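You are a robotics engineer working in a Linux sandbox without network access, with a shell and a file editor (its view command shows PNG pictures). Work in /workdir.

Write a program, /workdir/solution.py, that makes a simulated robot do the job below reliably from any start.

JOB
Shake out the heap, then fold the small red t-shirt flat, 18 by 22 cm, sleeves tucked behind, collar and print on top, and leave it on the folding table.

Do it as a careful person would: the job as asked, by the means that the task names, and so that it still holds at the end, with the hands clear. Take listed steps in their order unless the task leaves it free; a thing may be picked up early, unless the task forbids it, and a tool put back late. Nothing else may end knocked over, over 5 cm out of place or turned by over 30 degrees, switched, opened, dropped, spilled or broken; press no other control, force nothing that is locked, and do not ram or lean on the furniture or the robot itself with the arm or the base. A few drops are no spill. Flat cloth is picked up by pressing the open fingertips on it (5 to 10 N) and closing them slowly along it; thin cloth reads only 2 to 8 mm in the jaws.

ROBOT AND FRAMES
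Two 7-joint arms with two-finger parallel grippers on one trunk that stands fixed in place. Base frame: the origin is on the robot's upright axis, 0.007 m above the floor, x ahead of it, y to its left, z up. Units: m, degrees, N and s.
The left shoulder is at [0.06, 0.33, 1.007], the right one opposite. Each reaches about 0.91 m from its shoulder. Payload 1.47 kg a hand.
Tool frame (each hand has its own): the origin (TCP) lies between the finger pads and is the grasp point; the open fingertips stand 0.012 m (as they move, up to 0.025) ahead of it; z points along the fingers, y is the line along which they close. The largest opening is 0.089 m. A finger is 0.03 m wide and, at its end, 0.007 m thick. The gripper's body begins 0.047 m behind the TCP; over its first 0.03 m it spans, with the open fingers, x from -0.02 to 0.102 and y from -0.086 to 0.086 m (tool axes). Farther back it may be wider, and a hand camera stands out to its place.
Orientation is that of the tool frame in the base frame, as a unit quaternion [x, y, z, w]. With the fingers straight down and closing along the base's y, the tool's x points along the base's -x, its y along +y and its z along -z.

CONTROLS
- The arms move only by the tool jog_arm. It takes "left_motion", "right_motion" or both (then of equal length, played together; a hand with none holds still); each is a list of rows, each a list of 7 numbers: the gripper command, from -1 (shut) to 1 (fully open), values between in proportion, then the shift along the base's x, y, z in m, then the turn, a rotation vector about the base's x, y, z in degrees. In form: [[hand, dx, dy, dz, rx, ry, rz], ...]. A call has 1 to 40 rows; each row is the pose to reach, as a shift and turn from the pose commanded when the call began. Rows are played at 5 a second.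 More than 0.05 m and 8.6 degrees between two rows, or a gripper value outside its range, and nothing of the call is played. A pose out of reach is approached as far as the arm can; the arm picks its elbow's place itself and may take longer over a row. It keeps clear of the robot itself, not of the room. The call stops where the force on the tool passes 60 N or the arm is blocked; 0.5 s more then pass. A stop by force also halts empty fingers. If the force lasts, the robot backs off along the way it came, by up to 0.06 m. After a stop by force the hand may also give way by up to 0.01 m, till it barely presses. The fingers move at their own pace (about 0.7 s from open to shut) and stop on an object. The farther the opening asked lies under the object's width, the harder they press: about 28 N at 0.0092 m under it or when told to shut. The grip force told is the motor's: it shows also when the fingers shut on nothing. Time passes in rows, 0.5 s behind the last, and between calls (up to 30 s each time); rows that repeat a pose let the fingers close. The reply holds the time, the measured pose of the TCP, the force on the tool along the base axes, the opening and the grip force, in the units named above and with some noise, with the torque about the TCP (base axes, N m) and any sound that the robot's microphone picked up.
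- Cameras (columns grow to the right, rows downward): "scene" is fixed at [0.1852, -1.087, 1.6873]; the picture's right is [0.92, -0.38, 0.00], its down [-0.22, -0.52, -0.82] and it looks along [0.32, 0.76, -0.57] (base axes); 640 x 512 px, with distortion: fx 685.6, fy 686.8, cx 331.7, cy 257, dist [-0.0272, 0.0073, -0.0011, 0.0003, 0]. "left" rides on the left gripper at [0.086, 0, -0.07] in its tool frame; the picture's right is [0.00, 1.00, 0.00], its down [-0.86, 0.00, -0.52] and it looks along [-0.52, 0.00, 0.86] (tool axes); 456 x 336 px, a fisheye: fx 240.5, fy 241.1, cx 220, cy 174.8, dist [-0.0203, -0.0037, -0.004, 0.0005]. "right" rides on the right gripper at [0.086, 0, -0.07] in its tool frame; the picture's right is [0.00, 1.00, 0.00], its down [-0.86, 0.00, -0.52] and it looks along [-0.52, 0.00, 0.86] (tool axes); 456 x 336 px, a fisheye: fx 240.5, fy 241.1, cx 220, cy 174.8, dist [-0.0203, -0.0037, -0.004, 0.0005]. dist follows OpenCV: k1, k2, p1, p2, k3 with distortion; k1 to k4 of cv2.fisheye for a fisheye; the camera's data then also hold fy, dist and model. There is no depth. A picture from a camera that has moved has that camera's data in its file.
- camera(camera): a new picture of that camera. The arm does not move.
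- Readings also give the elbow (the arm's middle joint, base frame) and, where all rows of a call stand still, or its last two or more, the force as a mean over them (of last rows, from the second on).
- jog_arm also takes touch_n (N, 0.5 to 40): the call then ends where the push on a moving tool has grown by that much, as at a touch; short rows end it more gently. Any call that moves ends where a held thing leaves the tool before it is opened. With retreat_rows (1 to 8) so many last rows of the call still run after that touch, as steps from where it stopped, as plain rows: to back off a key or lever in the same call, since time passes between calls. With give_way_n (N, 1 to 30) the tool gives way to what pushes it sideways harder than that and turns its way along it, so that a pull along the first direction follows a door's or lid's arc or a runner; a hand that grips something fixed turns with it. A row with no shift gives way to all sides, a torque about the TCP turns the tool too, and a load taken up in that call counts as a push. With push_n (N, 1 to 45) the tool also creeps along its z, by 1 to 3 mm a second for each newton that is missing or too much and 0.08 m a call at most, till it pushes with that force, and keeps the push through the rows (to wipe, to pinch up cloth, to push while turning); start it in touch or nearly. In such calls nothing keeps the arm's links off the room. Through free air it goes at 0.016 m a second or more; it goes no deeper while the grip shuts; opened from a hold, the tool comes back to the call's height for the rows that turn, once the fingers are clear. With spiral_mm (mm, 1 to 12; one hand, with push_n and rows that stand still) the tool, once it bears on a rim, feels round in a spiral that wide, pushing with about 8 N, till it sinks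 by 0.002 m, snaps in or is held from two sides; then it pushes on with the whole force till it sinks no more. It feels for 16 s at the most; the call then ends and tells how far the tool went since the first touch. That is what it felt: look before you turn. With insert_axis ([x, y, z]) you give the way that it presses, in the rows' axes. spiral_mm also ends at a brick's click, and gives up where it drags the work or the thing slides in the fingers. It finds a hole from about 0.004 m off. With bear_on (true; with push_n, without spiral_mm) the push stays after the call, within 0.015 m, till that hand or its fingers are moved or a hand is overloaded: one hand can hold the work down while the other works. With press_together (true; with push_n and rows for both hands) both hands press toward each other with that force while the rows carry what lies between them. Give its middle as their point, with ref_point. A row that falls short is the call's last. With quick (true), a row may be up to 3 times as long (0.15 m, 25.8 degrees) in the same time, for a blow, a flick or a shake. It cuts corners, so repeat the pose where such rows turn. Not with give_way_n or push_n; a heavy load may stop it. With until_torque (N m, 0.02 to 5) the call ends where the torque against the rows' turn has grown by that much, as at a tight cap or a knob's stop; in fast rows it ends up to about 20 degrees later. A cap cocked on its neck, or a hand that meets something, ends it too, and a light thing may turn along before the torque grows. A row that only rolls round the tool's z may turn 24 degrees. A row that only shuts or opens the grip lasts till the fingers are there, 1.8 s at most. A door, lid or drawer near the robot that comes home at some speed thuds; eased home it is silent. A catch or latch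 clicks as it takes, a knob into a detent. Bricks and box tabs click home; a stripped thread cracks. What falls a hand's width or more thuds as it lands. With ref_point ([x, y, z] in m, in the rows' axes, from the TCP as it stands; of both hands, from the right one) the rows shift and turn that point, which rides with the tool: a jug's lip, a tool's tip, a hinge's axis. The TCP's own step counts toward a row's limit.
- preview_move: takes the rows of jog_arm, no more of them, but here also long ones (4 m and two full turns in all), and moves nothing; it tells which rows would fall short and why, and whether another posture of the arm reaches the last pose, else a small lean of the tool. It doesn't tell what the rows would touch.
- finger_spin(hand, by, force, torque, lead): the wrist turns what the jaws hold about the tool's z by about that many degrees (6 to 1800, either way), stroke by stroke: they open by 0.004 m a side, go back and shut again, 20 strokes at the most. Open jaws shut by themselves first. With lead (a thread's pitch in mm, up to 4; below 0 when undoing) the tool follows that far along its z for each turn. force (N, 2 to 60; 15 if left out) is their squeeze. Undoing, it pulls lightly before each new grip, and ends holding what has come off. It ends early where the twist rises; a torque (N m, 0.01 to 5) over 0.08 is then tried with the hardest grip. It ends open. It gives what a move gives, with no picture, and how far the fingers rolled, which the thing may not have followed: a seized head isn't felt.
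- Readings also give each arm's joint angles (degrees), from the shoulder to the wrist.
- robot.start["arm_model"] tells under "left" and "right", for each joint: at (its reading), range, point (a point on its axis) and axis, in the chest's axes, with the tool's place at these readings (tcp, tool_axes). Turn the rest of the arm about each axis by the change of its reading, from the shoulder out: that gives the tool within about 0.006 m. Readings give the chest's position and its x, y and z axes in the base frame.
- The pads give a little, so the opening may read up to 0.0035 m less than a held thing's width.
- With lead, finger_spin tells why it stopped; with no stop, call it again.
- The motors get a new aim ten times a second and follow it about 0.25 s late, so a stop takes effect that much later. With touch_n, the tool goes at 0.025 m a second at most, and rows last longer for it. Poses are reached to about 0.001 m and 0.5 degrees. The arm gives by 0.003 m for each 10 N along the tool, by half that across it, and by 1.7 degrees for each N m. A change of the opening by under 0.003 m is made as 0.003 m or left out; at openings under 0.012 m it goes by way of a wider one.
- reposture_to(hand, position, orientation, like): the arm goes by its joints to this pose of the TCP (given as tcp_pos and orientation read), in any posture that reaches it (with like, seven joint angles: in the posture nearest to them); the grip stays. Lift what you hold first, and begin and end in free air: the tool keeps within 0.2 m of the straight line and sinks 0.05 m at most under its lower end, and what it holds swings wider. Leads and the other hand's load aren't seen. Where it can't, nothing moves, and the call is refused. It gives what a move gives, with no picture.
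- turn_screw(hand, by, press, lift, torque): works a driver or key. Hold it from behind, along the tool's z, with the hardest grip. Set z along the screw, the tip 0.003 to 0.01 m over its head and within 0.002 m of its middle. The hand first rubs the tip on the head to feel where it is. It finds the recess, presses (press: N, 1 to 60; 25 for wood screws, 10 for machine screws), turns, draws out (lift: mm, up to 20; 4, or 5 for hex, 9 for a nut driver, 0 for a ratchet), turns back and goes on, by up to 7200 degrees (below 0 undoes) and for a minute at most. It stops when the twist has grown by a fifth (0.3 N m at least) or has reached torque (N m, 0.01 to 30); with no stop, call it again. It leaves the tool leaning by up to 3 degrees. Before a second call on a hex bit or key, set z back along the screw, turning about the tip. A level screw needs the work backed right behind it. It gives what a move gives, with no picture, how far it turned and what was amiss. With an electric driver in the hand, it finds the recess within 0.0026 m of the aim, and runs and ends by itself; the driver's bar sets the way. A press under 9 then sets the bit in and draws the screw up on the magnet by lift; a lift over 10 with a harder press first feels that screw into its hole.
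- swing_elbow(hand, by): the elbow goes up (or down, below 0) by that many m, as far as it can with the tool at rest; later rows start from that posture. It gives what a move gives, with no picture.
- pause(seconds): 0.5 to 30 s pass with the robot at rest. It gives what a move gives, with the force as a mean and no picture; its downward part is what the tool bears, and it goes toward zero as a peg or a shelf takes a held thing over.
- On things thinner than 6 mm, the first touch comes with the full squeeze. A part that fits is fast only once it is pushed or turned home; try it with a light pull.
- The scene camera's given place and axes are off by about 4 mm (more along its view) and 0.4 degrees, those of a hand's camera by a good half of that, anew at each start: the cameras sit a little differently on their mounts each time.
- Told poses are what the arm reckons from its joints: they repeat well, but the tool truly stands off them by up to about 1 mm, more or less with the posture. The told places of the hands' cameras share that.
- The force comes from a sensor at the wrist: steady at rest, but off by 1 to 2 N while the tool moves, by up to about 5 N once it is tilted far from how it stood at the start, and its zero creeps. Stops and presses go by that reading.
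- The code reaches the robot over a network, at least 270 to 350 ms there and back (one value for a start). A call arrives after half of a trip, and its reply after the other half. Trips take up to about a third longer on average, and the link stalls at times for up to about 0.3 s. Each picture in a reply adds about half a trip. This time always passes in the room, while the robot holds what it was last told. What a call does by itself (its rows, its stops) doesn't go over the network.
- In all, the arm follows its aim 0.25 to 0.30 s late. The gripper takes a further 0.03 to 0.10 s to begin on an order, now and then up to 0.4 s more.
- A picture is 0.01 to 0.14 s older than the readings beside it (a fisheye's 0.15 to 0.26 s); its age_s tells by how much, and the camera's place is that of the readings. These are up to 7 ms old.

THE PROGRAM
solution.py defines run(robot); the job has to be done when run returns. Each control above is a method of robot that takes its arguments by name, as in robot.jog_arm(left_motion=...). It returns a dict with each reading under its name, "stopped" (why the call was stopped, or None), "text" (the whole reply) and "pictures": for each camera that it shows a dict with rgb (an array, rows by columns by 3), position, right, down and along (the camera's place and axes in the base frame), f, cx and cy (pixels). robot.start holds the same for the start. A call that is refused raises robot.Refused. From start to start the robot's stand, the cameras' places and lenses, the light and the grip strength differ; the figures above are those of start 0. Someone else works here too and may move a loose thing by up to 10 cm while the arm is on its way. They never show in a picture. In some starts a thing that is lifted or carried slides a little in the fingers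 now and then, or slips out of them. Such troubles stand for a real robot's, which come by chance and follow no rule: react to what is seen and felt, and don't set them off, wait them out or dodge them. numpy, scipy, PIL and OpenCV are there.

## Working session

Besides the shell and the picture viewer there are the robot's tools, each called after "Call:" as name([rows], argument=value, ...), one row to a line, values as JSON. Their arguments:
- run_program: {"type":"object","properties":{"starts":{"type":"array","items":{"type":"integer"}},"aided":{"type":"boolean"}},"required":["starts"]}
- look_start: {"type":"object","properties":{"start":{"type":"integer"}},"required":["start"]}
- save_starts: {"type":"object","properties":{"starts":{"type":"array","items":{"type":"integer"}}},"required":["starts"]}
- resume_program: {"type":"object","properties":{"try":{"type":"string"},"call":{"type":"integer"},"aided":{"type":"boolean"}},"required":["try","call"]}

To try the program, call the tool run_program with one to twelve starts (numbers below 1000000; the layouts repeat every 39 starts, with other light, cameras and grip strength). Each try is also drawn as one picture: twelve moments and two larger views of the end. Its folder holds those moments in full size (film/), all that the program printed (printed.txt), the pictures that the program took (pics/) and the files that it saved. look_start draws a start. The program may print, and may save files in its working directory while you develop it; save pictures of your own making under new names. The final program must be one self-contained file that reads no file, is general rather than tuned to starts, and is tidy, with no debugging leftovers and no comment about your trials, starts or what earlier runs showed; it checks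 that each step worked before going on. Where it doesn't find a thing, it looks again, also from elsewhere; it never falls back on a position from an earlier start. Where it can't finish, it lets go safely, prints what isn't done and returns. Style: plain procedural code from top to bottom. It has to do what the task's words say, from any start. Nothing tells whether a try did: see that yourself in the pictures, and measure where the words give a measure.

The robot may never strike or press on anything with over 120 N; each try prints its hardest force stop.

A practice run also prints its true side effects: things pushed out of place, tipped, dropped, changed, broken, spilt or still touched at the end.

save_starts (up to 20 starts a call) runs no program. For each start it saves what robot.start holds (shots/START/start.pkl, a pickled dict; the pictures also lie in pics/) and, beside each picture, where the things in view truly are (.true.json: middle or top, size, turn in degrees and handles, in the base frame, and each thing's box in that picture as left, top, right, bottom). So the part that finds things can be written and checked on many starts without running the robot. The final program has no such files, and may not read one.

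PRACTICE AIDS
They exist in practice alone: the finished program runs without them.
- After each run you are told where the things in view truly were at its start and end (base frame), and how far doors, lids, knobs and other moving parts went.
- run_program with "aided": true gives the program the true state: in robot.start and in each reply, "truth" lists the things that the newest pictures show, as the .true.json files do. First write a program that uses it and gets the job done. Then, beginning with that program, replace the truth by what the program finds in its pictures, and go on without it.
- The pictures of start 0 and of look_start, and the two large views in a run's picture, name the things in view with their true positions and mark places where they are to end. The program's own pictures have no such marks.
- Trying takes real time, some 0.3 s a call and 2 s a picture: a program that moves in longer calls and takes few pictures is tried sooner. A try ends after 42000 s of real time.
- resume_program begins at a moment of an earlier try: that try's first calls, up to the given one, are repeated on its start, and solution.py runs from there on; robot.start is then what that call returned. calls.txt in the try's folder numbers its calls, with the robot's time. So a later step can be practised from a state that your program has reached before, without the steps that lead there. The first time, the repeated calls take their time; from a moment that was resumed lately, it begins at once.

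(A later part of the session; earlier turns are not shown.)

View /workdir/pics/a.png

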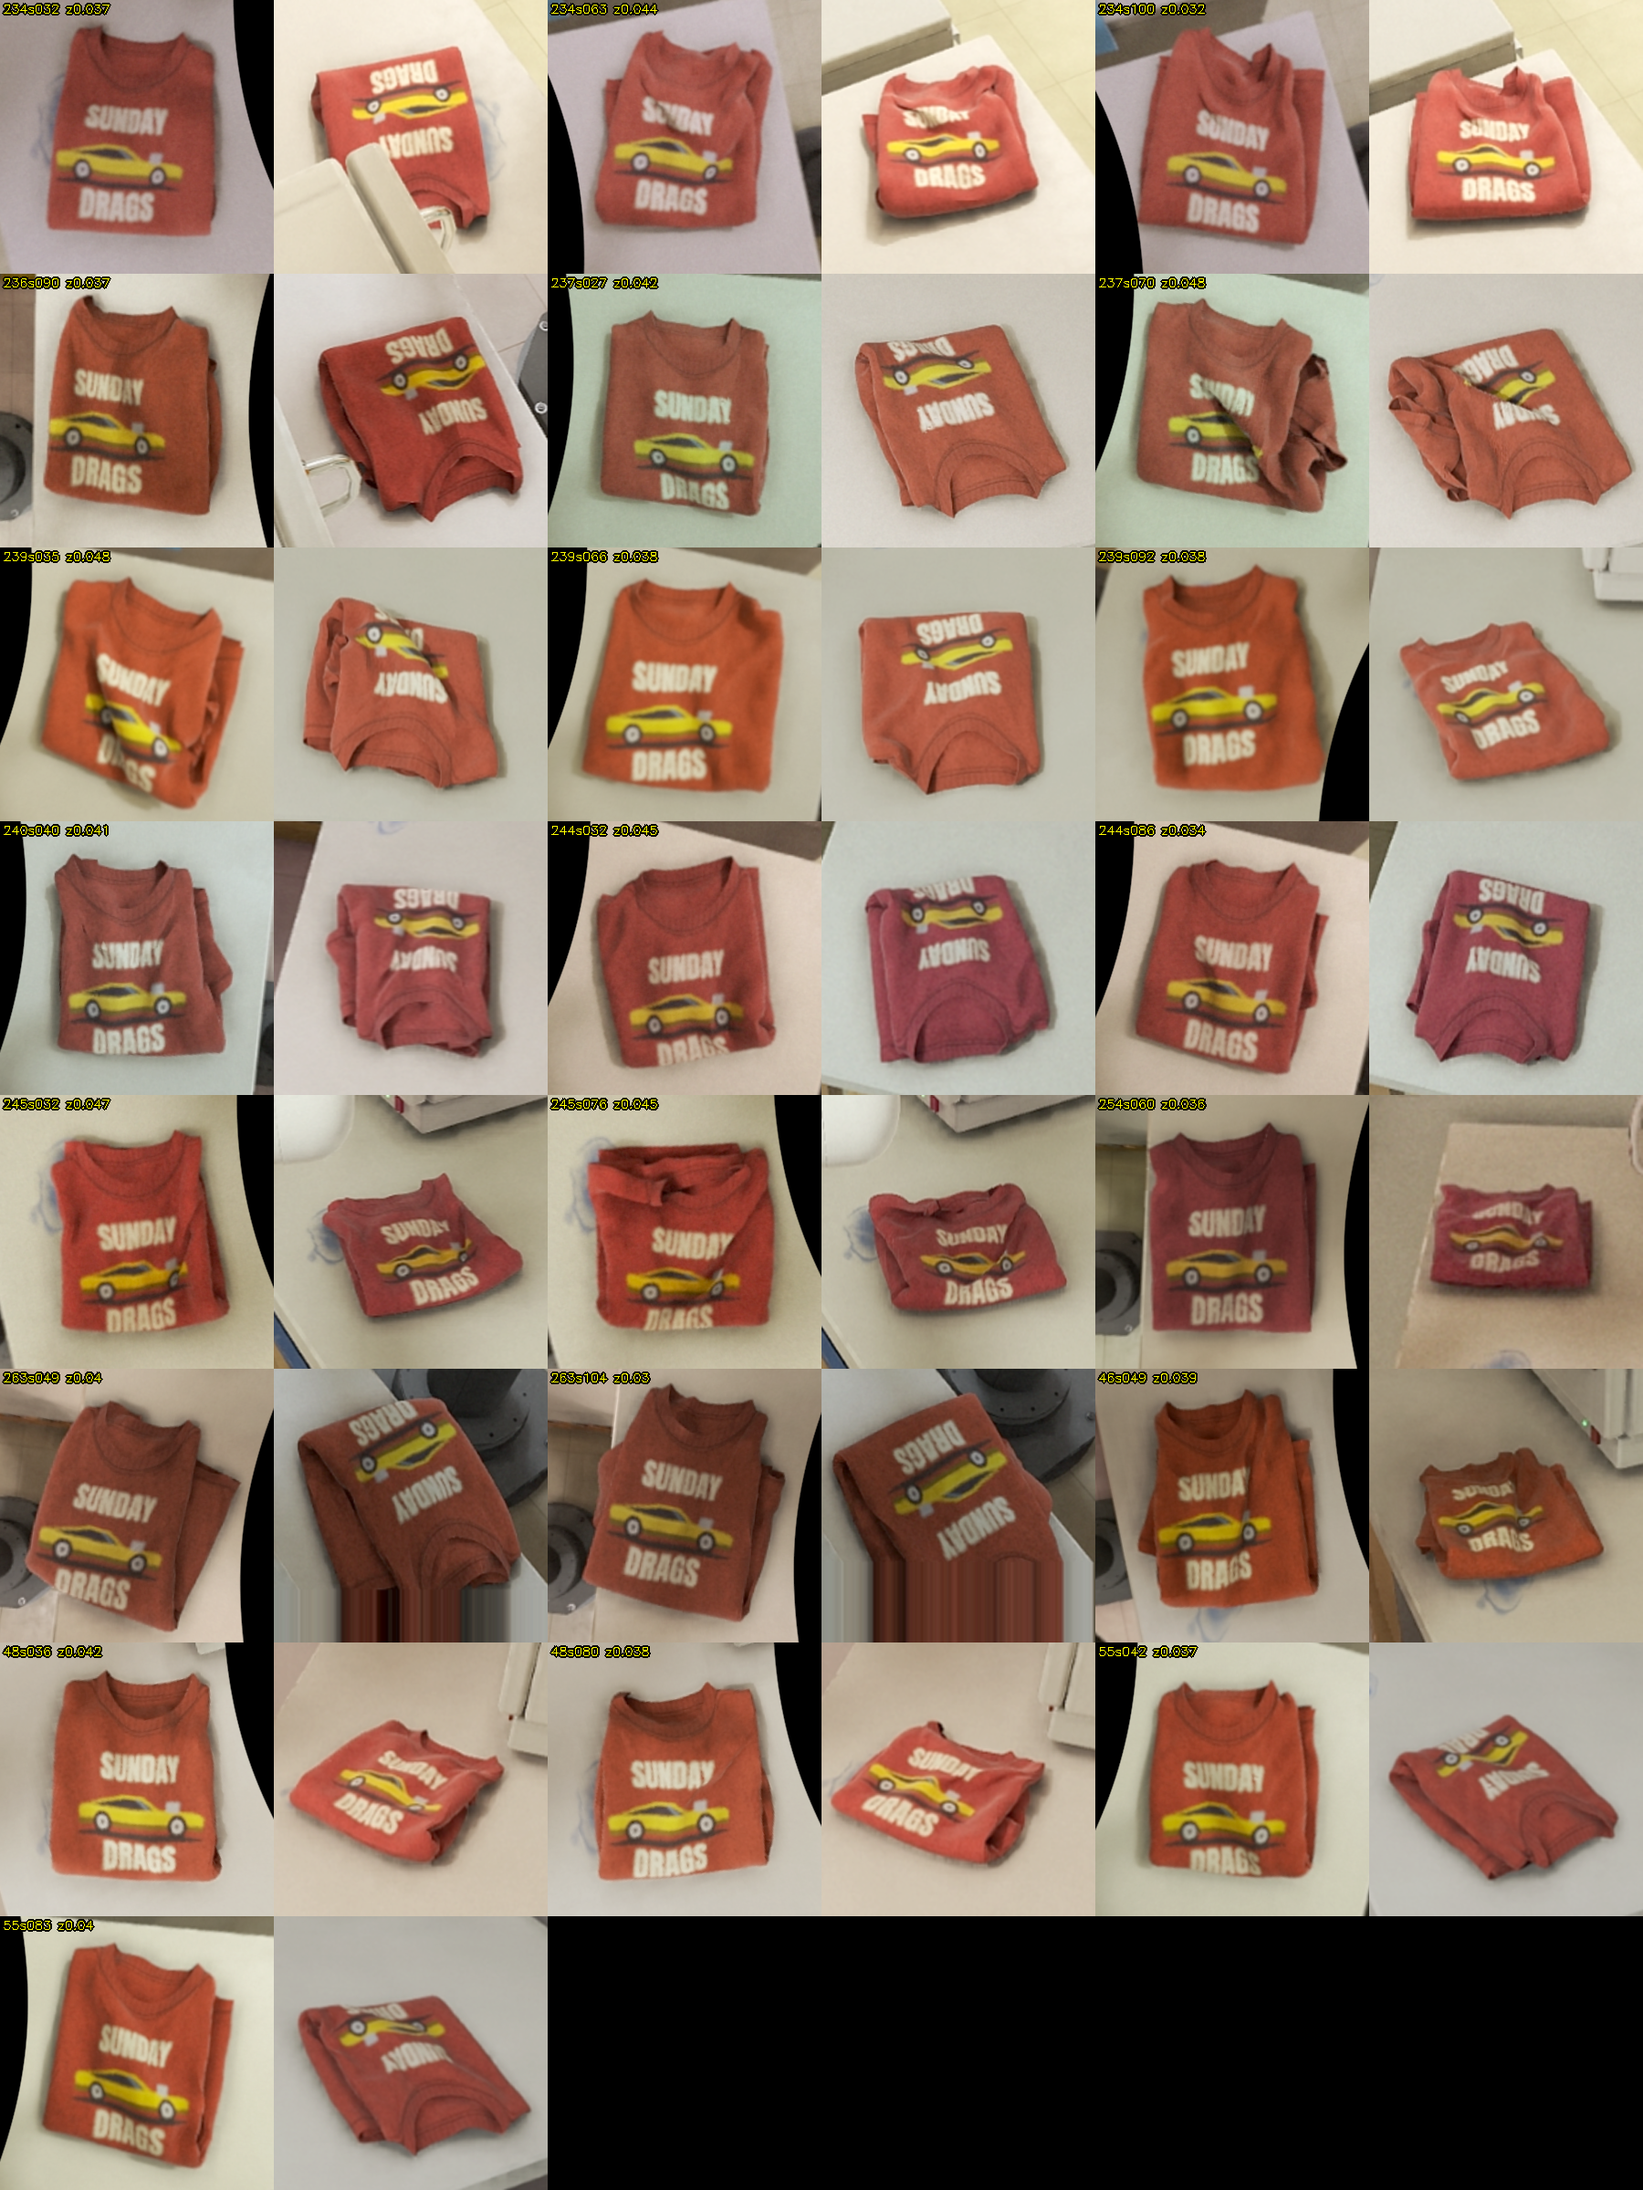

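```bash
cd /workdir/dev; cat t102.py; python3 t102.py 033
```

```text
"""half folds: the strip's rim before, drawn over the packet, in the strip's axes"""
from tops import *
ims=[];lab=[]
for d in sorted(sum([glob.glob(f'../runs/{p}_start*') for p in sys.argv[1:]],[])):
    n=int(d.split('start')[-1]); L=open(d+'/log.txt').read().split('\n'); J=jogs(d)
    for i,l in enumerate(L):
        if not(l.strip().startswith('carry') and l.endswith('True') and l.count(':(')==2 and 'None None' not in l): continue
        b=[x.split() for x in L[:i] if x.startswith('==')][-1]; a=[x.split() for x in L[i:] if x.startswith('==')]
        if not a: continue
        s=[x for x in L[:i] if 'strip' in x][-1]; lie=dict(hem=np.array(eval(re.search(r'hem:(\[.*?\])',s)[1])),angle=float(re.search(r'angle:([-\d.]+)',s)[1]),size=1)
        f0,f1=[glob.glob(f'{d}/{x[1]}_*')[0] for x in(b,a[0])]
        v0=view_of(f0); t0=rig['now']['t']; r0=outline(shirt_cells(v0)); v1=view_of(f1); t1=rig['now']['t']
        K=[k for k,(_,kw,e) in enumerate(J) if t0<e['t']<t1 and 'push_n' in kw]
        if not K: continue
        k=K[-1]; two=[]
        for v in(v0,v1):
            im=draw(v,None); cv2.polylines(im,[np.array([px(p) for p in r0])],True,(0,160,0),1)
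            for h in HANDS:
                for kk,c in((k,(255,0,0)),(k+1,(0,0,0))):
                    e=J[kk][2]; M=rig['axes'].T@Rotation.from_quat(e[h+'_orientation']).as_matrix(); p=to_table(e[h+'_tcp_pos'])+0.02*M[:,2]
                    cv2.circle(im,px(p),2,c,-1); cv2.line(im,px(p),px(p-0.04*M[:,2]),c,1)
            c=px(placed(lie,[0.21,0])); W=cv2.getRotationMatrix2D(tuple(map(float,c)),-lie['angle'],1.3); W[:,2]+=np.array([85,165])-c
            two.append(cv2.warpAffine(im,W,(170,330)))
        ims.append(np.hstack(two)); lab.append(f"{d[9:11]}.{n} {lie['angle']:.0f}")
        m=lambda p:(1000*measured(lie,p[...,:2])).round().astype(int).T
        print(lab[-1],'neck',m(v0['truth']['neck']),m(v1['truth']['neck']),'hem moved',(m(v1['truth']['own_corners'][:2])-m(v0['truth']['own_corners'][:2])).mean(0),[x.strip() for x in L[i:] if 'rect' in x][:1])
tile(ims,6,320,labels=lab)
33.234 -104 neck [421 -14] [-34   3] hem moved [0.5 3.5] ['rect 0.180 0.222 0.903 100.720 0.016 0.005']
33.234 78 neck [398  10] [-13  10] hem moved [ 0.5 -4. ] ['rect 0.179 0.212 0.875 87.200 0.006 -0.007']
33.234 74 neck [409  -3] [-23  12] hem moved [6. 5.] ['rect 0.197 0.222 0.876 93.280 0.002 0.013']
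33.236 271 neck [409 -33] [-47 -21] hem moved [-12.5   2. ] ['rect 0.189 0.219 0.881 86.760 0.026 0.002']
33.237 95 neck [412  -6] [-16 -11] hem moved [4. 6.] ['rect 0.187 0.210 0.866 72.400 0.007 0.006']
33.237 102 neck [409  -9] [-29  -5] hem moved [-7. -1.] ['rect 0.222 0.217 0.836 73.720 0.029 -0.000']
33.237 277 neck [414   5] [ 3 20] hem moved [2.5 2.5] []
33.239 100 neck [403   9] [-27  14] hem moved [-6.5 19. ] ['rect 0.213 0.209 0.852 71.920 0.005 0.004']
33.239 102 neck [408  -5] [-37  -1] hem moved [11.  0.] ['rect 0.204 0.225 0.874 109.000 0.010 0.013']
33.239 287 neck [407 -19] [-39 -27] hem moved [2.  1.5] ['rect 0.183 0.241 0.892 101.480 0.016 0.002']
33.240 96 neck [403 -22] [ -7 -23] hem moved [3. 3.] ['rect 0.191 0.215 0.808 66.000 0.019 0.013']
33.240 91 neck [401 -22] [-24 -16] hem moved [-5.5  6.5] []
33.244 104 neck [416  25] [-44  -1] hem moved [-29.  -12.5] ['rect 0.189 0.210 0.858 64.000 0.014 0.017']
33.244 103 neck [411   6] [-31  11] hem moved [-6.5  8.5] ['rect 0.184 0.223 0.835 69.120 0.002 0.016']
33.245 -102 neck [409   3] [4 2] hem moved [12.   4.5] ['rect 0.183 0.210 0.830 61.440 0.008 0.012']
33.245 -106 neck [415  13] [48 20] hem moved [9.5 4.5] ['rect 59.640']
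33.254 -88 neck [414  -1] [-26 -13] hem moved [11.5  7.5] ['rect 0.182 0.221 0.913 91.680 0.007 0.009']
33.263 -83 neck [405  -4] [-29   1] hem moved [ 1.  28.5] ['rect 0.201 0.220 0.826 82.480 0.025 0.018']
33.263 -84 neck [409   3] [-83   8] hem moved [-12.5   9.5] ['rect 0.201 0.235 0.842 96.720 0.012 0.007']
33.46 259 neck [414 -17] [415 -16] hem moved [ 0.  -1.5] ['rect 0.196 0.234 0.820 89.400 0.011 0.006']
33.46 259 neck [414 -18] [ 54 -18] hem moved [97.5  9. ] ['rect 0.196 0.234 0.820 89.400 0.011 0.006']
33.46 257 neck [413  -8] [168 -16] hem moved [151.  -5.] []
33.48 -107 neck [418   5] [-26  11] hem moved [6. 3.] ['rect 0.183 0.224 0.886 97.960 0.002 0.011']
33.48 -106 neck [413 -20] [  3 -19] hem moved [ 7. -1.] ['rect 0.196 0.205 0.820 72.640 0.015 0.003']
33.55 104 neck [405   0] [ 23 -15] hem moved [ 2. -1.] ['rect 0.187 0.208 0.843 71.400 0.010 0.012']
33.55 95 neck [407   1] [-31   6] hem moved [-7.  11.5] ['rect 0.192 0.217 0.852 69.200 0.001 0.009']
```

View /workdir/pics/a.png

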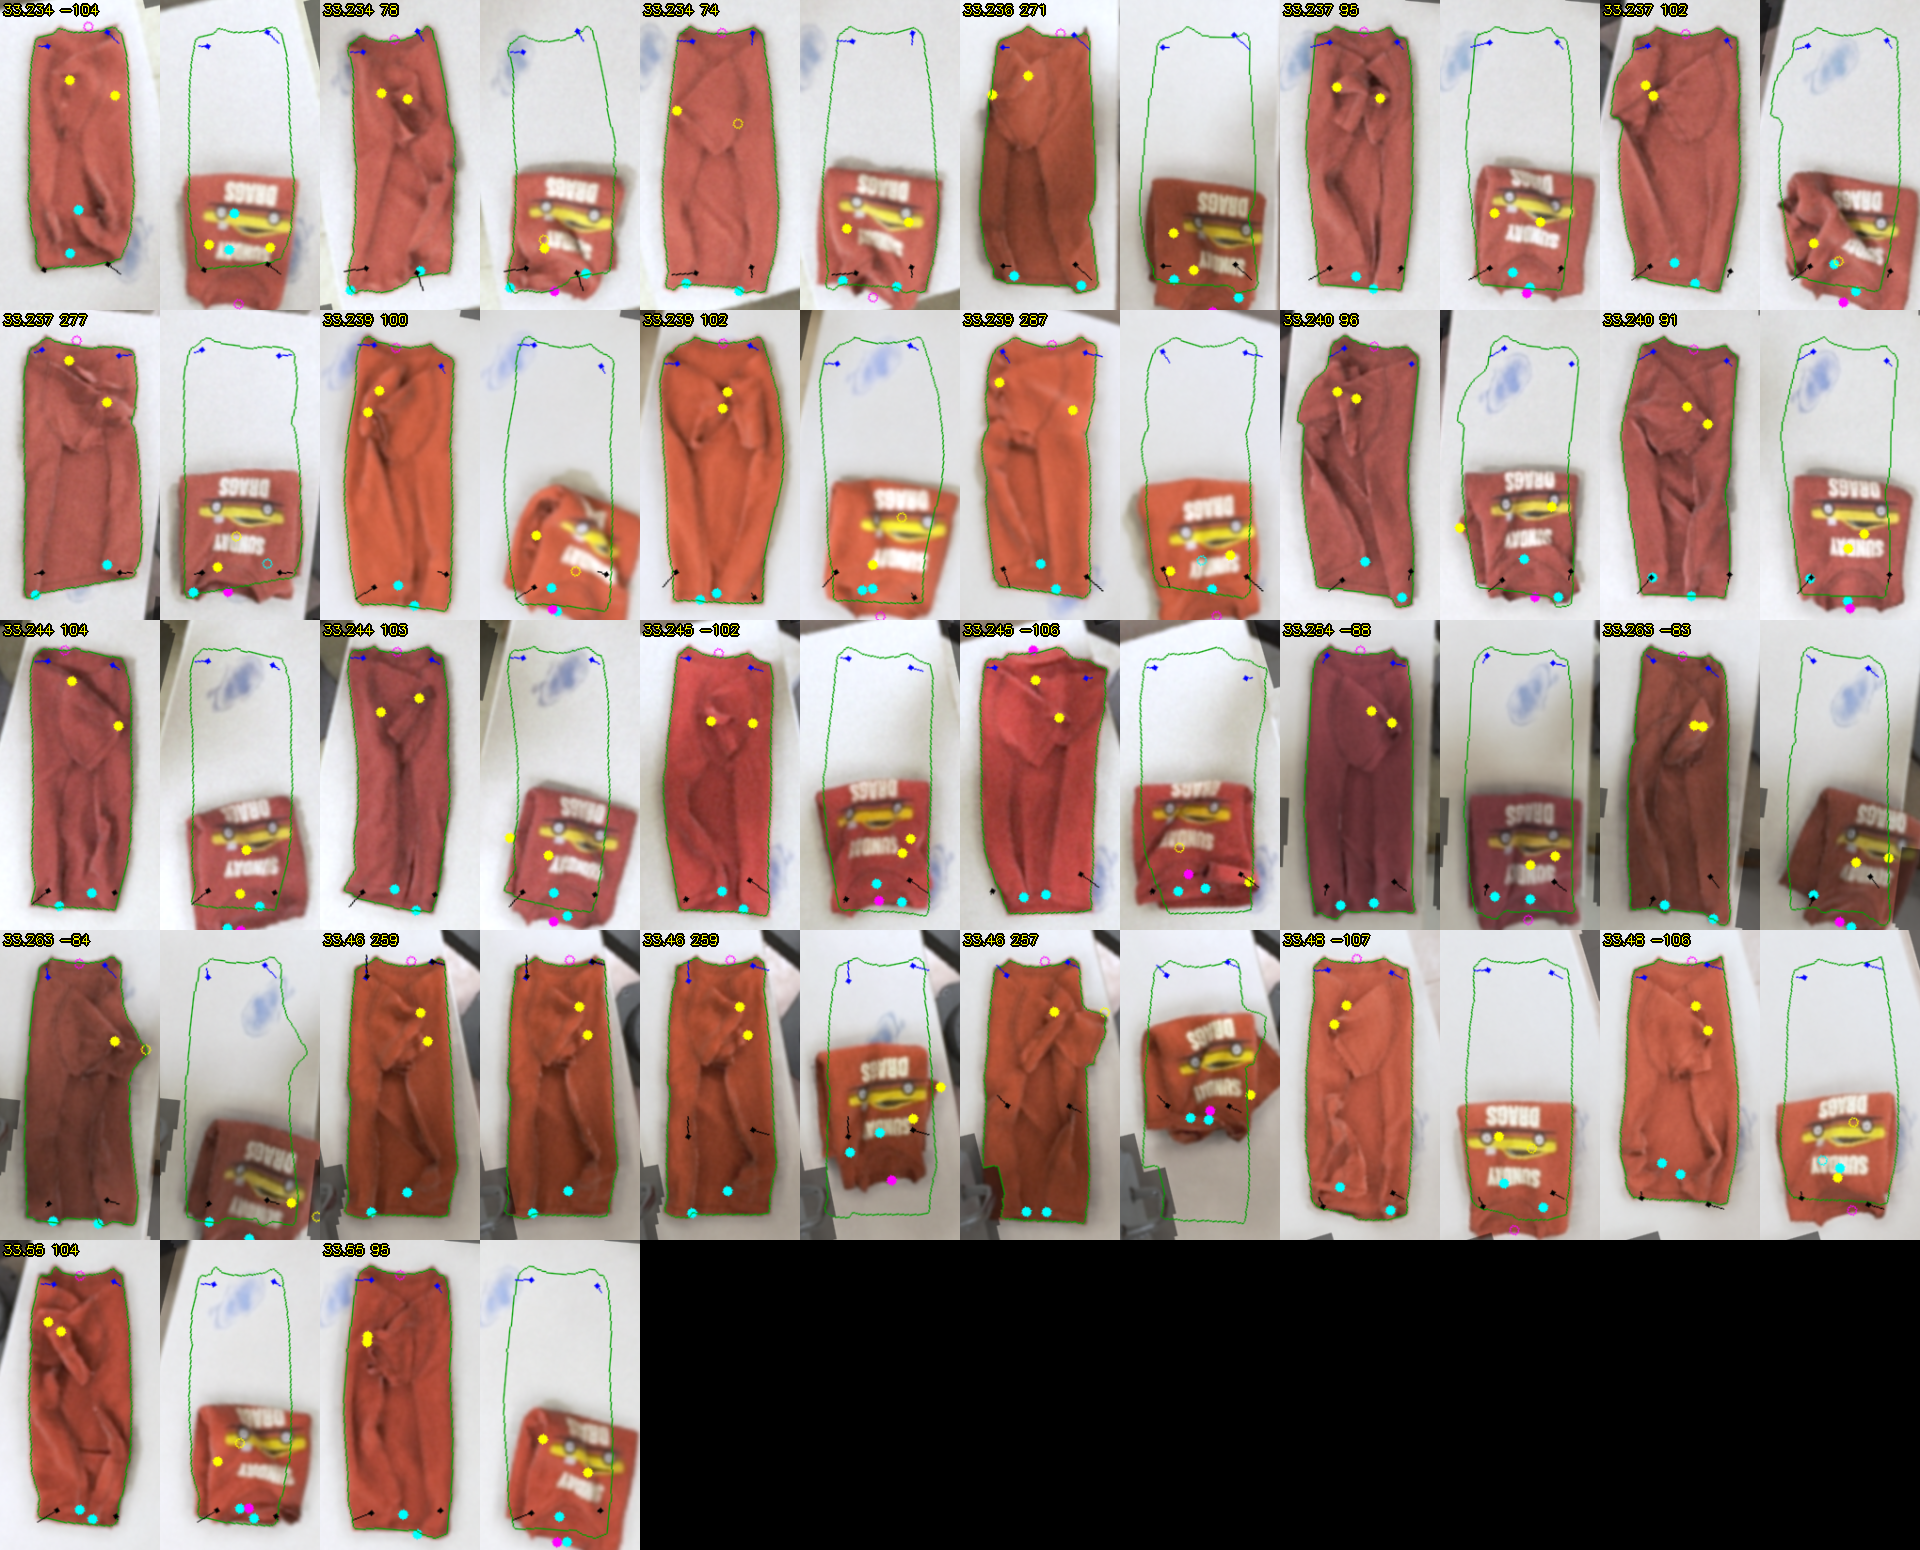

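```bash
cd /workdir/dev; cat parts/60_main.py; cat sq3.py; cat xdev.py
```

```text
# ---------------------------------------------------------------- the job

ROBOT_TIME, REAL_TIME = 3600, 30000


def time_used():
    """The share of the time allowed for the job that has passed, by the robot's clock or by the real one."""
    return max((rig["now"]["t"] - rig["start"]["t"]) / ROBOT_TIME, (time.time() - rig["began"]) / REAL_TIME)


def fresh_attempt(side):
    """The state in which the work on a heap begins; its first corner is sought at the back and toward `side`."""
    rig.update(tried=[], draws=0, thrown=None, promising=np.array([0.7, side]))
    return {"throws": 0, "lie": None, "shape": CUT, "flaps": 0, "drags": 0, "halved": False, "patted": False}


def next_step(attempt):
    """Look at the shirt and do what is due; True once it is folded as asked. Raises Spoilt if it has to be redone."""
    lie = attempt["lie"]
    view = look(placed(lie, [0.1 if attempt["halved"] else 0.21, 0])[1] if lie else -0.07)
    lenience = min(1.4 * time_used(), 1)

    # Shake it out until it lies flat on its face.
    if not lie:
        lie = recognise(view, rig["thrown"])
        log("lie", lie["score"], lie["sure"], "up" if lie["face_up"] else "down", wrap(lie["angle"]), lie["hem"], lie["size"], "area", area_of(view["shirt"]))
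        if smooth_out(view, lie):
            return False
        if holds(rig["far"]) or not (attempt["throws"] and ready_to_fold(view, lie, lenience)):
            shake_out(view, lie)
            attempt["throws"] += 1
            return False

    # Pat the finished fold flat and check it.
    if attempt["halved"] and not attempt["patted"]:
        attempt["patted"] = True
        for along in (0.07, 0.02, -0.03, -0.075):
            pat(MAP[view["shirt"]].mean(0) + along * heading(lie["angle"]), lie["angle"] + 90)
        return False
    if attempt["halved"]:
        flaw = flaw_of(view, lie, lenience)
        if flaw:
            raise Spoilt(flaw)
        return True

    # Fold the sleeves and sides onto the back.
    rim = outline(view["shirt"])
    lie = tracked(rim, lie, attempt["shape"])
    if not lie:
        raise Spoilt("the shirt lost its shape")
    attempt.update(lie=lie, shape=on_cut(lie, rim))
    flaps = flap_spots(view, lie)
    if flaps and attempt["flaps"] < 7:
        fold_flap(view, lie, flaps[0])
        attempt["flaps"] += 1
        return False

    # Fold the collar's end over onto the hem's, after turning the strip to where both hands can do so.
    lie = strip_lie(view, lie)
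    attempt.update(lie=lie, shape=on_cut(lie, rim))
    length, width = box_round(rim, lie["angle"])[2]
    log("strip", width, length, lie)
    if abs(width - WIDTH) > 0.035 + 0.012 * lenience or length < 0.36 or attempt["drags"] > 3:
        raise Spoilt("the sides are not folded in evenly")
    rises = (0.01, 0.19, 0.233)
    attempt["halved"] = fold_in_half(view, lie, rises if attempt["drags"] else rises[:1])
    if not attempt["halved"]:
        attempt["lie"] = swivel(view, lie, rises)
        attempt["drags"] += 1
    return False


def shake_out_and_fold():
    """Work step by step, starting over from the shaking when a fold is spoilt."""
    attempt = fresh_attempt(0)
    while attempt["lie"] or time_used() < 1:
        try:
            if next_step(attempt):
                return
            rig["setbacks"] = 0
        except Hindered as trouble:
            log("HINDERED", *str(trouble).split(), rig["why"])
            put_down(not attempt["lie"])
            rig["setbacks"] += 1
            start_over = attempt["lie"] and (isinstance(trouble, Spoilt) or rig["setbacks"] > 4)
            if rig["setbacks"] > 10 or start_over and time_used() > 0.85:
                raise
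            if start_over:
                attempt, rig["setbacks"] = fresh_attempt(SIDE[rig["far"]]), 0
    raise Hindered("it would not come to lie flat")


def run(robot):
    rig.update(robot=robot, start=robot.start, now=robot.start, grip=dict.fromkeys(HANDS, WIDE), setbacks=0,
               began=time.time(), luck=np.random.default_rng(0))
    try:
        find_table()
        shake_out_and_fold()
        print("The shirt is shaken out and folded, and lies on the table with its collar and print on top.")
    except (Hindered, robot.Refused) as trouble:
        for hand in HANDS:
            if rig["grip"][hand] == SHUT:
                play(leaving_rows([hand]))
        print(f"Not done: the shirt is not folded as asked ({trouble}).")
"""fold-stage top views"""
from dv import *
ims=[];lab=[]
for k in sys.argv[3:]:
    r,n=k.split('s'); a,b=r.split('.'); d=f'../runs/0{a}_start{b}'; lo,hi=map(int,n.split('-'))
    from tops import jogs
    J=jogs(d); fs=[f for f in sorted(glob.glob(d+'/s*_top_*')) if lo<=int(f.split('/')[-1][1:4])<=hi]; T=[pickle.load(open(f,'rb'))['r']['t'] for f in fs]+[0]
    for i,f in enumerate(fs):
        v=view_of(f); im=draw(v,None); c=px(MAP[shirt_cells(v)].mean(0))
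        for _,kw,b_ in J:
            if 'push_n' in kw and T[i]<b_['t']<T[i+1]:
                for h in HANDS:
                    if h+'_motion' in kw:
                        M=rig['axes'].T@Rotation.from_quat(b_[h+'_orientation']).as_matrix(); p=to_table(b_[h+'_tcp_pos'])+0.02*M[:,2]; y=M[:,1]*0.018
                        cv2.line(im,px(p-y),px(p+y),(0,200,0),1); cv2.putText(im,f"{h[0]}{b_[h+'_gripper_width']*1000:.1f}",px(p+[0.025,0.02,0]),0,0.4,(255,0,0),1)
        ims.append(cv2.getRectSubPix(im,(270,270),tuple(map(float,c)))); lab.append(b+f.split('/')[-1][:4])
tile(ims,int(sys.argv[1]),int(sys.argv[2]),labels=lab)

# ================= development harness
import pickle, time, builtins
def print(*a,**k):
    with open('log.txt','a') as f: builtins.print(*a,**k,file=f)
def short(v):
    if isinstance(v,np.ndarray): return str(v.round(3).tolist()) if v.size<=4 else '.'
    if isinstance(v,(float,np.floating)): return f'{v:.3f}'
    if isinstance(v,dict): return '{'+' '.join(f'{k}:{short(x)}' for k,x in v.items())+'}'
    if isinstance(v,(list,tuple)): return '('+' '.join(map(short,v))+')' if len(v)<6 else '.'
    return str(v)[:40]
def log(*a): print('  ',*map(short,a))
def status(tag=''):
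    r=rig['now']
    print(f"{r['t']:.0f}s/{time.time()-rig['w']:.0f}",tag,*[f"{h[0]}{short(tcp_of(h))}w{r[h+'_gripper_width']*1000:.1f}" for h in HANDS if rig['grip'][h]<0])
def traced(*names):
    for n in names:
        def w(*a,_f=globals()[n],_n=n,**k):
            try: return _f(*a,**k)
            finally: status(_n)
        globals()[n]=w
class Spy:
    def __init__(s,r): s.r=r; s.start=r.start; s.Refused=r.Refused
    def __getattr__(s,n): return getattr(s.r,n)
    def jog_arm(s,**k):
        t=rig['now']['t']; r=s.r.jog_arm(**k); keep=lambda d:{a:b for a,b in d.items() if a.startswith(('left_','right_')) or a in('t','stopped')}
        with open('jogs.pk','ab') as f: pickle.dump((keep(rig['now']),k,keep(r)),f)
        if r['stopped'] and 'as was asked' not in r['stopped']: print('  STOPPED',r['stopped'])
        for l in r['text'].split('\n'):
            if l and not l.startswith(('t:','left_','right_','chest','left joints','right joints','stops so','hardest','stopped in')): print('  >',l)
        return r
    def reposture_to(s,**k):
        print('  reposture',k['hand'],rig['now'][k['hand']+'_joint angles'],np.round(k['like']),rig['now']['t']); r=s.r.reposture_to(**k); print('    ->',r[k['hand']+'_joint angles'],r['t'],r['stopped']); return r
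    def camera(s,camera):
        r=s.r.camera(camera=camera); rig['n']+=1
        if 'axes' not in rig: return r
        t=[t for t in r.get('truth',[]) if 'shirt' in t['name']]
        rig['truth']={k:(to_table(v) if k in('centre','corners','own_corners','neck') else v) for k,v in t[0].items()} if t else None
        tag='scene' if camera=='scene' else 'top' if tcp_of(camera)[2]>0.35 else 'near'
        pickle.dump(dict(pic=r['pictures'][camera],R=rig['axes'],o=rig['origin'],truth=rig['truth'],tag=tag,memo=rig.get('memo'),start={k:rig['start'][k] for k in('arm_model','chest position','chest axes')},r={k:v for k,v in rig['now'].items() if k not in('pictures','text','arm_model')}),open(f"s{rig['n']:03d}_{tag}_{camera}.pkl",'wb'))
        if tag=='top': print(f"== s{rig['n']:03d} {rig['now']['t']:.0f}s",rig['truth'] and rig['truth']['lies_open'],rig['truth'] and round(rig['truth'].get('top_z',0)-rig['origin'][2],3))
        return r
class Cap(Exception): pass
_step,_find,_run=next_step,find_table,run
def next_step(attempt):
    rig['memo']=dict(attempt)
    if rig['now']['t']>(CAP2 if attempt['lie'] else CAP1) or time.time()-rig['w']>WALL+(400 if attempt['lie'] else 0): look(-0.07); raise Cap()
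    return _step(attempt)
def find_table():
    if 'flat' in dir(rig['robot'].r):
        set_frame(YAW,ORG); rig["near"], rig["far"] = sorted(HANDS, key=lambda hand: np.linalg.norm(shoulder(hand)[:2] - [0, -0.05]))
        for h in(rig['far'],rig['near']): turn_camera_out(h)
        feel_table(rig['start']['pictures'])
    else: _find()
    log('frame',NO,rig['yaw']-YAW,(rig['origin']-ORG)@rig['axes'])
def run(robot):
    global YAW,ORG,NO
    NO=min(DEV,key=lambda i:np.linalg.norm(np.array(DEV[i][2])-robot.start.get('left_tcp_pos',0)))
    YAW,ORG,_=DEV[NO]; rig.update(n=0,w=time.time(),why=None); variant()
    try: _run(Spy(robot))
    except Cap: print('CAP')
    except Exception:
        import traceback; print(traceback.format_exc()[-900:])
traced('pinch','stretch','let_go')
```

```bash
cd /workdir/dev; cat parts/30_handling.py
```

```text
# ---------------------------------------------------------------- looking and pinching

SAFELY_ON = np.array([FRONT, RIGHT]) + 0.016


class Hindered(Exception):
    """A step could not be carried out; the shirt has to be looked at again."""


class Spoilt(Hindered):
    """The fold came out wrong; the shirt has to be shaken out again."""


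def perform(rows, what, **options):
    if not rows:
        raise Hindered("found no safe way to " + what)
    if play(rows, **options)["stopped"] and "touch_n" not in options:
        raise Hindered("was stopped trying to " + what)


def parking_poses(hand):
    toward = outward(hand, np.array([0.0, -0.1]))
    for aside, radius in itertools.product((30, 15, 0, -15), (0.32, 0.4)):
        point = at(shoulder(hand)[:2] + radius * heading(toward + SIDE[hand] * aside), 0.24)
        yield point, fingers_down(outward(hand, point)), WIDE


def lookout_poses(hand, nearest, y):
    """Poses from which the hand's camera sees the table from x = `nearest` on, past its own fingers."""
    for aside, x, z in itertools.product((0, 0.05, 0.1), np.arange(0.0, -0.3, -0.04), (0.66, 0.62, 0.56)):
        tool = fingers_down(0, 39 - np.degrees(np.arctan2(x - nearest, z)))
        point = np.array([x, y + SIDE[hand] * aside, z]) - tool @ HAND_CAMERA
        if wrist_span(hand, point, tool) < WRIST_REACH - 0.005:
            yield point, tool, WIDE


def picture_by(camera):
    return rig["robot"].camera(camera=camera)["pictures"][camera]


def photograph(camera):
    return top_view(camera, picture_by(camera))


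def view_from(nearest, y):
    """Raise the near hand over the table and take its picture. The far arm parks, unless it holds the shirt."""
    near, far = rig["near"], rig["far"]
    poses = {} if holds(far) else {far: list(parking_poses(far))}
    poses[near] = list(lookout_poses(near, nearest, y))
    rows = first(route(dict(zip(poses, some))) for some in itertools.product(*[each[:6] for each in poses.values()]))
    if rows:
        perform(rows + rows[-1:], "look at the table", quick=True)
    for hand, options in () if rows else poses.items():
        single = first(route({hand: pose}, detours=10) for pose in options)
        if single:
            perform(single + single[-1:], "look at the table", quick=True)
        elif not any(unwind(hand, point, tool) for point, tool, _ in options) and hand == near:
            raise Hindered("found no safe way to look at the table")
    view = photograph(near)
    for hand in poses:
        if abs(rig["now"][hand + "_joint angles"][2]) > (12 if rig["setbacks"] or hand == far else 28):
            any(unwind(hand, point, tool) for point, tool, _ in parking_poses(hand))
    return view


def look(y):
    """The table from above with the shirt marked; a second picture fills in what the first one misses."""
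    view = view_from(FRONT - 0.03, np.clip(y + (0, 0, 0.15, -0.1)[rig["setbacks"] % 4], -0.17, 0.1))
    shirt = shirt_cells(view)
    cut = morph(shirt, cv2.MORPH_DILATE, 0.004) & ~view["seen"] & ~UNDER_WARMER
    if holds(rig["far"]):
        cut &= np.linalg.norm(MAP - tcp_of(rig["far"])[:2], axis=-1) > 0.2
    if cut.sum() > 30:
        x, y = MAP[cut].mean(0)
        other = view_from(FRONT + (0.1 if x > 0.1 else -0.1), np.clip(y, -0.15, 0.12))
        view["tone"] = np.where(view["seen"][..., None], view["tone"], other["tone"])
        view["seen"] |= other["seen"]
        shirt = shirt_cells(view)
    if area_of(shirt) < 0.008:
        raise Hindered("could not find the shirt on the table")
    return {**view, "shirt": shirt}


def turn_camera_out(hand):
    """Roll the wrist to the middle of its range, which brings the camera to the far side of the hand."""
    joints = posture()[hand]["joints"]
    halfway = turn(-0.45 * np.radians(joints[6]) * arm_pose(hand, joints)[3][6]) @ tool_of(hand)
    ways = ([((point + tcp_of(hand)) / 2 + 0.04 * UP, halfway, None), (point + 0.08 * UP, tool, None)]
            for point, tool, _ in parking_poses(hand))
    perform(first(plan({hand: way}, margin=0.03, **BRISK) for way in ways), "turn the hand", quick=True)


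def feel_table(pictures):
    """Touch a bare place of the table with the near hand; gives the top's height in the base frame."""
    hand, cloth = rig["near"], np.any([cloth_cells(top_view(*picture)) for picture in pictures.items()], axis=0)
    places = sorted(itertools.product((0.0, 0.1), (-0.26, -0.15, 0.0)),
                    key=lambda place: (np.linalg.norm(MAP[cloth] - place, axis=1) < 0.15).sum())
    rows = first(route({hand: (at(place, 0.06), fingers_down(outward(hand, np.array(place))), grip_for(0.03))})
                 for place in places)
    perform(rows, "reach the table", quick=True)
    rows = plan({hand: [(at(tcp_of(hand), -0.005), None, None)]}, step=0.004, margin=-1)
    if not rows or not play(rows, touch_n=4)["stopped"]:
        raise Hindered("did not feel the table where it was seen")
    height = rig["origin"][2] + tcp_of(hand)[2] - pinch_height(tool_of(hand)) + 0.0003 * force_of(hand)[2]
    log("felt", height - ORG[2], force_of(hand))
    let_go([hand])
    return height


def find_table():
    """Fix the table's frame: roughly from the first pictures, then its height by touch and its edges from above."""
    robot, pictures = rig["robot"], rig["start"]["pictures"]
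    for _ in range(3):
        found = locate_table(list(pictures.values()), np.arange(0.76, 0.95, 0.01), TABLE_EDGES)
        if found:
            break
        back_and_up = [[WIDE, -0.02, 0, 0.04, 0, 0, 0]] * 2
        note(robot.jog_arm(left_motion=back_and_up, right_motion=back_and_up))
        pictures = {camera: picture_by(camera) for camera in pictures}
    else:
        raise Hindered("could not find the shirt and the table")
    set_frame(*found)
    rig["near"], rig["far"] = sorted(HANDS, key=lambda hand: np.linalg.norm(shoulder(hand)[:2] - [0, -0.05]))
    for hand in (rig["far"], rig["near"]):
        turn_camera_out(hand)
    height = feel_table(pictures)
    set_frame(rig["yaw"], at(rig["origin"], height))
    above = view_from(FRONT - 0.06, -0.07)["picture"]
    found = locate_table([above], np.array([height]), TABLE_EDGES[:2])
    if found and np.linalg.norm(found[1] - rig["origin"]) < 0.04:
        set_frame(*found)


def pinch_height(tool):
    """Height of the TCP at which the shut fingertips touch the table."""
    return -0.0245 * tool[2, 2] + 0.015 * abs(tool[2, 0])


def pinch_tools(hand, spot):
    """(cost, tool axes) of the ways to set both fingertips on the table at a spot, best first."""
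    options, point = [], at(spot["point"], 0.04)
    best_tilt = spot.get("tilt", 0) + 15 * (rig["setbacks"] % 3)
    for aside, tilt in itertools.product(range(0, 360, 15), (0, 15, 30, 42, 52, 60, -20, -35)):
        yaw, askew = spot["closing"] + 90 + aside, abs(wrap(2 * aside)) / 2
        twist = abs(wrap(yaw - outward(hand, spot["point"])))
        tool = fingers_down(yaw, tilt)
        if twist > 130 or not 0.17 < wrist_span(hand, point, tool) < WRIST_REACH - 0.01:
            continue
        balls = gripper_balls(point, tool, SHUT)
        forearm = balls[0] + np.outer([0.08, 0.16], [*-heading(outward(hand, balls[0])), 0.3, 0.1])
        if room_gap(np.vstack([balls, forearm])) > 0.02:
            options.append((0.22 * askew + 0.7 * abs(abs(tilt) - best_tilt) + 0.003 * twist ** 2, tool))
    return sorted(options, key=lambda option: option[0])


def descent(spots, tools, begin, margin):
    """Rows down to just over the spots. The tips of tilted fingers land ahead of the TCP, which stays back for that."""
    ways = {}
    for hand, tool in tools.items():
        ahead = max(0.0, 0.0225 * np.linalg.norm(tool[:2, 2]) + 0.015 * tool[2, 2])
        point, grip = spots[hand]["point"] - ahead * unit(tool[:2, 2]), grip_for(spots[hand]["opening"])
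        ways[hand] = [(at(point, z), tool, grip, 2) for z in (0.085, pinch_height(tool) + 0.016)]
    return plan(ways, begin, margin=margin, **BRISK)


def pinch_postures(hand, spot):
    """(cost, the arm's state, its spheres) of the ways in which an arm can stand at a spot."""
    options, point = [], at(spot["point"], 0.035)
    for cost, tool in pinch_tools(hand, spot):
        joints = plain_posture(hand, point, tool)
        if joints is not None and room_gap(arm_balls(hand, joints)) > 0.01:
            options.append((cost, {"point": point, "tool": tool, "joints": joints, "grip": SHUT},
                            arm_balls(hand, joints)))
    return options


def approach(spots, goes_on, begin=None, tries=25, unlike=0.6):
    """Rows that bring each hand's camera over its spot, and the tool axes to pinch with.

    `goes_on` plans, from the arms' state at the pinch, what is to follow; that has to be possible too.
    Tool axes are tried only if they are that much `unlike` those that have failed."""
    begin, failed = {**(begin or posture()), "spare": 1}, np.empty((0, len(spots), 3, 3))
    choices = itertools.product(*[pinch_postures(hand, spot) for hand, spot in spots.items()])
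    for choice in sorted(choices, key=lambda choice: sum(option[0] for option in choice)):
        _, arms, balls = zip(*choice)
        tools = {hand: arm["tool"] for hand, arm in zip(spots, arms)}
        untried = np.any(np.linalg.norm(failed - list(tools.values()), axis=(2, 3)) > unlike, axis=1).all()
        if not untried or len(balls) == 2 and arms_gap(*balls) < 0.018:
            continue
        rows = goes_on({**begin, **dict(zip(spots, arms))}) and first(
            route({hand: (at(spots[hand]["point"] - (tool @ over)[:2], 0.125), tool, WIDE) for hand, tool in tools.items()},
                  begin, detours) for over, detours in ((0.8 * HAND_CAMERA, 0), ([0, 0, 0.04], 2)))
        down = rows and descent(spots, tools, rows[-1], 0.012)
        if down and goes_on(down[-1]):
            return rows, tools
        blamed = [tools[hand] * (1 if hand in rig["at fault"] or len(tools) == 1 else np.nan) for hand in tools]
        failed = np.append(failed, [blamed], axis=0)
        if len(failed) >= tries:
            break
    return None


def holds(hand):
    return rig["grip"][hand] == SHUT and rig["now"][hand + "_gripper_width"] > 0.0008


def check_hold(hands):
    if not all(holds(hand) for hand in hands):
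        raise Hindered("lost hold of the cloth")


def come_down(view, spots, way):
    """Check the spots from close above and lower the fingertips to them."""
    if not way:
        raise Hindered("found no safe way to reach the shirt")
    rows, tools = way
    perform(rows + 2 * rows[-1:], "reach the shirt", quick=True)
    tolerance = (0.3 if area_of(view["shirt"]) < 0.06 else 0.15) + 0.08 * rig["setbacks"]
    for hand, spot in spots.items():
        close = photograph(hand)
        shift, wrong = tip_shift(close, spot["point"]) if holds(rig["near"]) else local_shift(view, close, spot["point"])
        if wrong > tolerance:
            raise Hindered("found the shirt moved")
        log("shift", shift, wrong)
        spot["point"] = np.maximum(spot["point"] + shift, SAFELY_ON)
    perform(descent(spots, tools, posture(), 0.002), "come down on the shirt", quick=True)


def pinch(view, spots, way):
    """Press the open fingertips on the spots and close them slowly along the cloth."""
    come_down(view, spots, way)
    closing = {hand: [(None, None, None, 5), (tcp_of(hand) + 0.001 * UP, None, SHUT, 5), (None, None, SHUT)]
               for hand in spots}
    perform(plan(closing, margin=-1), "pinch the cloth", push_n=8, insert_axis=[0, 0, -1])
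    check_hold(spots)


def leaving_ways(hand, stroke):
    """Ways to open the fingers a little, stroke the freed edge flat and draw them up, best first."""
    point, tool, opened = tcp_of(hand), tool_of(hand), max(rig["grip"][hand], grip_for(0.028))
    homeward, ways = -at(heading(outward(hand, point)), 0), []
    styles = [(1, 0), (1, 15), (1, 30), (0.6, 20), (0.6, -10)] * bool(np.any(stroke)) + [(0, 0)]
    for (share, swing), (back, rise) in itertools.product(styles, ((0, 0.11), (0.06, 0.09), (-0.04, 0.05))):
        swung = turn(np.radians(-swing) * at(across(unit(stroke)), 0)) @ tool
        over = point + share * at(stroke, 0.01) + 0.02 * (tool - swung)[:, 2]
        ways.append([(point + 0.001 * UP, None, opened, 2), (over, swung, None, 2),
                     (over + back * homeward + rise * UP, None, None)])
    return ways


def leaving_rows(hands, strokes=None):
    """Rows that release the cloth; `strokes` tells for each hand which way its edge has to fall."""
    ways = {hand: leaving_ways(hand, strokes[hand] if strokes else np.zeros(2)) for hand in hands}
    picks, state = sorted(itertools.product(*[range(len(some)) for some in ways.values()]), key=sum), posture()
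    rows = first(plan({hand: ways[hand][i] for hand, i in zip(hands, pick)}, margin=0.0) for pick in picks)
    if strokes: log("stroke", *[np.linalg.norm((rows[-3][hand]["point"] - tcp_of(hand))[:2]) for hand in hands if rows])
    return rows or [{"moving": hands, **{hand: {**state[hand], "point": tcp_of(hand) + rise * UP, "grip": grip_for(0.03)}
                                         for hand in hands}} for rise in (0, 0, 0.02, 0.04)]


def let_go(hands, strokes=None):
    perform(leaving_rows(hands, strokes), "let go")
```

```bash
cd /workdir/dev; python3 sq3.py 8 240 33.237s50-70 33.240s24-40 33.263s80-104 33.46s85-110 33.245s58-76; grep -v -E "^ *(shift|stroke|[0-9]+s/)" ../runs/033_start263/log.txt | tail -60 | cut -c1-220
```

```text
   carry {right:([0.211, -0.261] [-0.258, 0.072] 0.005)} (45 25) True
== s088 842s 0.55 0.039
   tracked 0.595 {hem:[0.064, 0.096] angle:255.320 size:1.008}
   edges (0.085 -0.081) ([-0.086, 0.023] [0.126, -0.033])
   carry {right:([0.174, 0.058] [-0.086, 0.023] 0.005)} (45 25) True
== s090 866s 0.52 0.039
  reposture right [29.4, -20.4, -36.2, 51.3, -29.1, 124.7, 15.5] [-74. -31.  -1. 126.  -1.  85.   1.] 866.3
    -> [-71.2, -30.7, -2.8, 126.1, -1.5, 84.5, 1.5] 870.0 None
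   tracked 0.867 {hem:[0.069, 0.098] angle:254.678 size:1.012}
   edges (0.085 -0.082) ([0.119, -0.033])
   carry {right:([-0.064, 0.102] [0.119, -0.033] 0.005)} (45 25) True
== s092 890s 0.49 0.039
   tracked 0.849 {hem:[0.08, 0.096] angle:252.600 size:1.014}
   edges (0.084 -0.085) ()
   strip 0.193 0.444 {hem:[0.074, 0.083] size:1.000 angle:253.323}
   carry {left:([-0.082, -0.289] [0.111, 0.369] 0.010) right:([0.022, -0.313] [0.107, 0.356] 0.010)} (45 25) (right room [0.092, 0.042, 0.193])
   carry {left:([-0.082, -0.289] [0.111, 0.369] 0.010) right:([0.022, -0.313] [0.107, 0.356] 0.010)} (8 None -8) (right room [0.092, 0.042, 0.193])
   goal {hem:[-0.093, 0.435] angle:-85.000 size:1.000}
   goal {hem:[-0.093, 0.465] angle:-85.000 size:1.000}
   goal {hem:[-0.093, 0.495] angle:-85.000 size:1.000}
   carry {right:([-0.015, 0.051] None None)} ((0.800 1) (0.800 0)) True
== s094 918s 0.48 0.038
== s095 920s 0.48 0.038
   tracked 0.845 {hem:[-0.008, 0.408] angle:253.563 size:0.994}
   edges (0.084 -0.086) ()
   strip 0.193 0.429 {hem:[-0.018, 0.416] size:1.000 angle:256.294}
   carry {left:([-0.163, 0.039] [0.091, 0.371] 0.010) right:([-0.061, 0.011] [0.092, 0.377] 0.010)} (45 25) (arms [-0.077, 0.22, 0.18])
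   carry {left:([-0.163, 0.039] [0.091, 0.371] 0.010) right:([-0.061, 0.011] [0.092, 0.377] 0.010)} (8 None -8) (arms [-0.078, 0.214, 0.179])
   carry {left:([-0.163, 0.039] [0.066, 0.269] 0.190) right:([-0.061, 0.011] [0.067, 0.275] 0.190)} (45 25) (arms [-0.09, 0.166, 0.188])
   carry {left:([-0.163, 0.039] [0.066, 0.269] 0.190) right:([-0.061, 0.011] [0.067, 0.275] 0.190)} (8 None -8) (arms [-0.092, 0.16, 0.187])
   carry {left:([-0.163, 0.039] [0.055, 0.226] 0.233) right:([-0.061, 0.011] [0.056, 0.232] 0.233)} (45 25) (arms [-0.096, 0.143, 0.208])
   carry {left:([-0.163, 0.039] [0.055, 0.226] 0.233) right:([-0.061, 0.011] [0.056, 0.232] 0.233)} (8 None -8) (arms [-0.097, 0.137, 0.207])
   carry {left:([-0.163, 0.039] [0.091, 0.371] 0.010) right:([-0.061, 0.011] [0.092, 0.377] 0.010)} (-25) (arms [-0.079, 0.211, 0.18])
   carry {left:([-0.163, 0.039] [0.066, 0.269] 0.190) right:([-0.061, 0.011] [0.067, 0.275] 0.190)} (-25) (arms [-0.095, 0.148, 0.191])
   carry {left:([-0.163, 0.039] [0.055, 0.226] 0.233) right:([-0.061, 0.011] [0.056, 0.232] 0.233)} (-25) (arms [-0.098, 0.134, 0.208])
   goal {hem:[-0.093, 0.435] angle:-85.000 size:1.000}
   carry {left:([-0.064, 0.428] None None) right:([-0.061, 0.011] None None)} ((0.800 1) (0.800 0) (0.400 1) (0.200 0)) True
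== s098 975s 0.49 0.038
   tracked 0.804 {hem:[-0.089, 0.439] angle:-84.234 size:1.019}
   edges (0.083 -0.086) ()
   strip 0.196 0.439 {hem:[-0.091, 0.432] size:1.000 angle:-83.678}
   carry {left:([-0.098, 0.026] [-0.043, 0.385] 0.010) right:([0.006, 0.047] [-0.041, 0.367] 0.010)} (45 25) (arms [-0.081, 0.23, 0.179])
   carry {left:([-0.098, 0.026] [-0.043, 0.385] 0.010) right:([0.006, 0.047] [-0.041, 0.367] 0.010)} (8 None -8) True
== s101 1006s 0.29 0.038
  reposture left [21.1, -32.4, 16.8, 126.0, 8.9, 85.3, -9.9] [ 43. -31.   1. 126.   0.  85.  -0.] 1005.7
    -> [42.9, -30.6, 1.0, 126.0, 0.4, 84.6, -0.8] 1007.8 None
== s102 1009s 0.29 0.038
== s103 1038s 0.29 0.03
== s104 1040s 0.29 0.03
   rect 0.201 0.235 0.842 96.720 0.012 0.007
Not the fold is off size, 20 by 23 cm
  close s106 1043s 0.03
   HINDERED the fold is off size, 20 by 23 cm (arms [-0.052, 0.458, 0.087])
== s107 1046s 0.29 0.03
   lie 0.266 False up 14.848 [-0.421, 0.371] 1.000 area 0.041
   single 4.990 [-0.04, 0.498] True
== s109 1072s 0.35 0.052
  reposture right [16.2, -15.7, -29.6, 52.0, -20.5, 122.0, 15.8] [-74. -31.  -1. 126.  -1.  85.   1.] 1072.5
    -> [-71.4, -30.6, -2.6, 126.1, -1.4, 84.5, 1.5] 1075.8 None
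CAP
```

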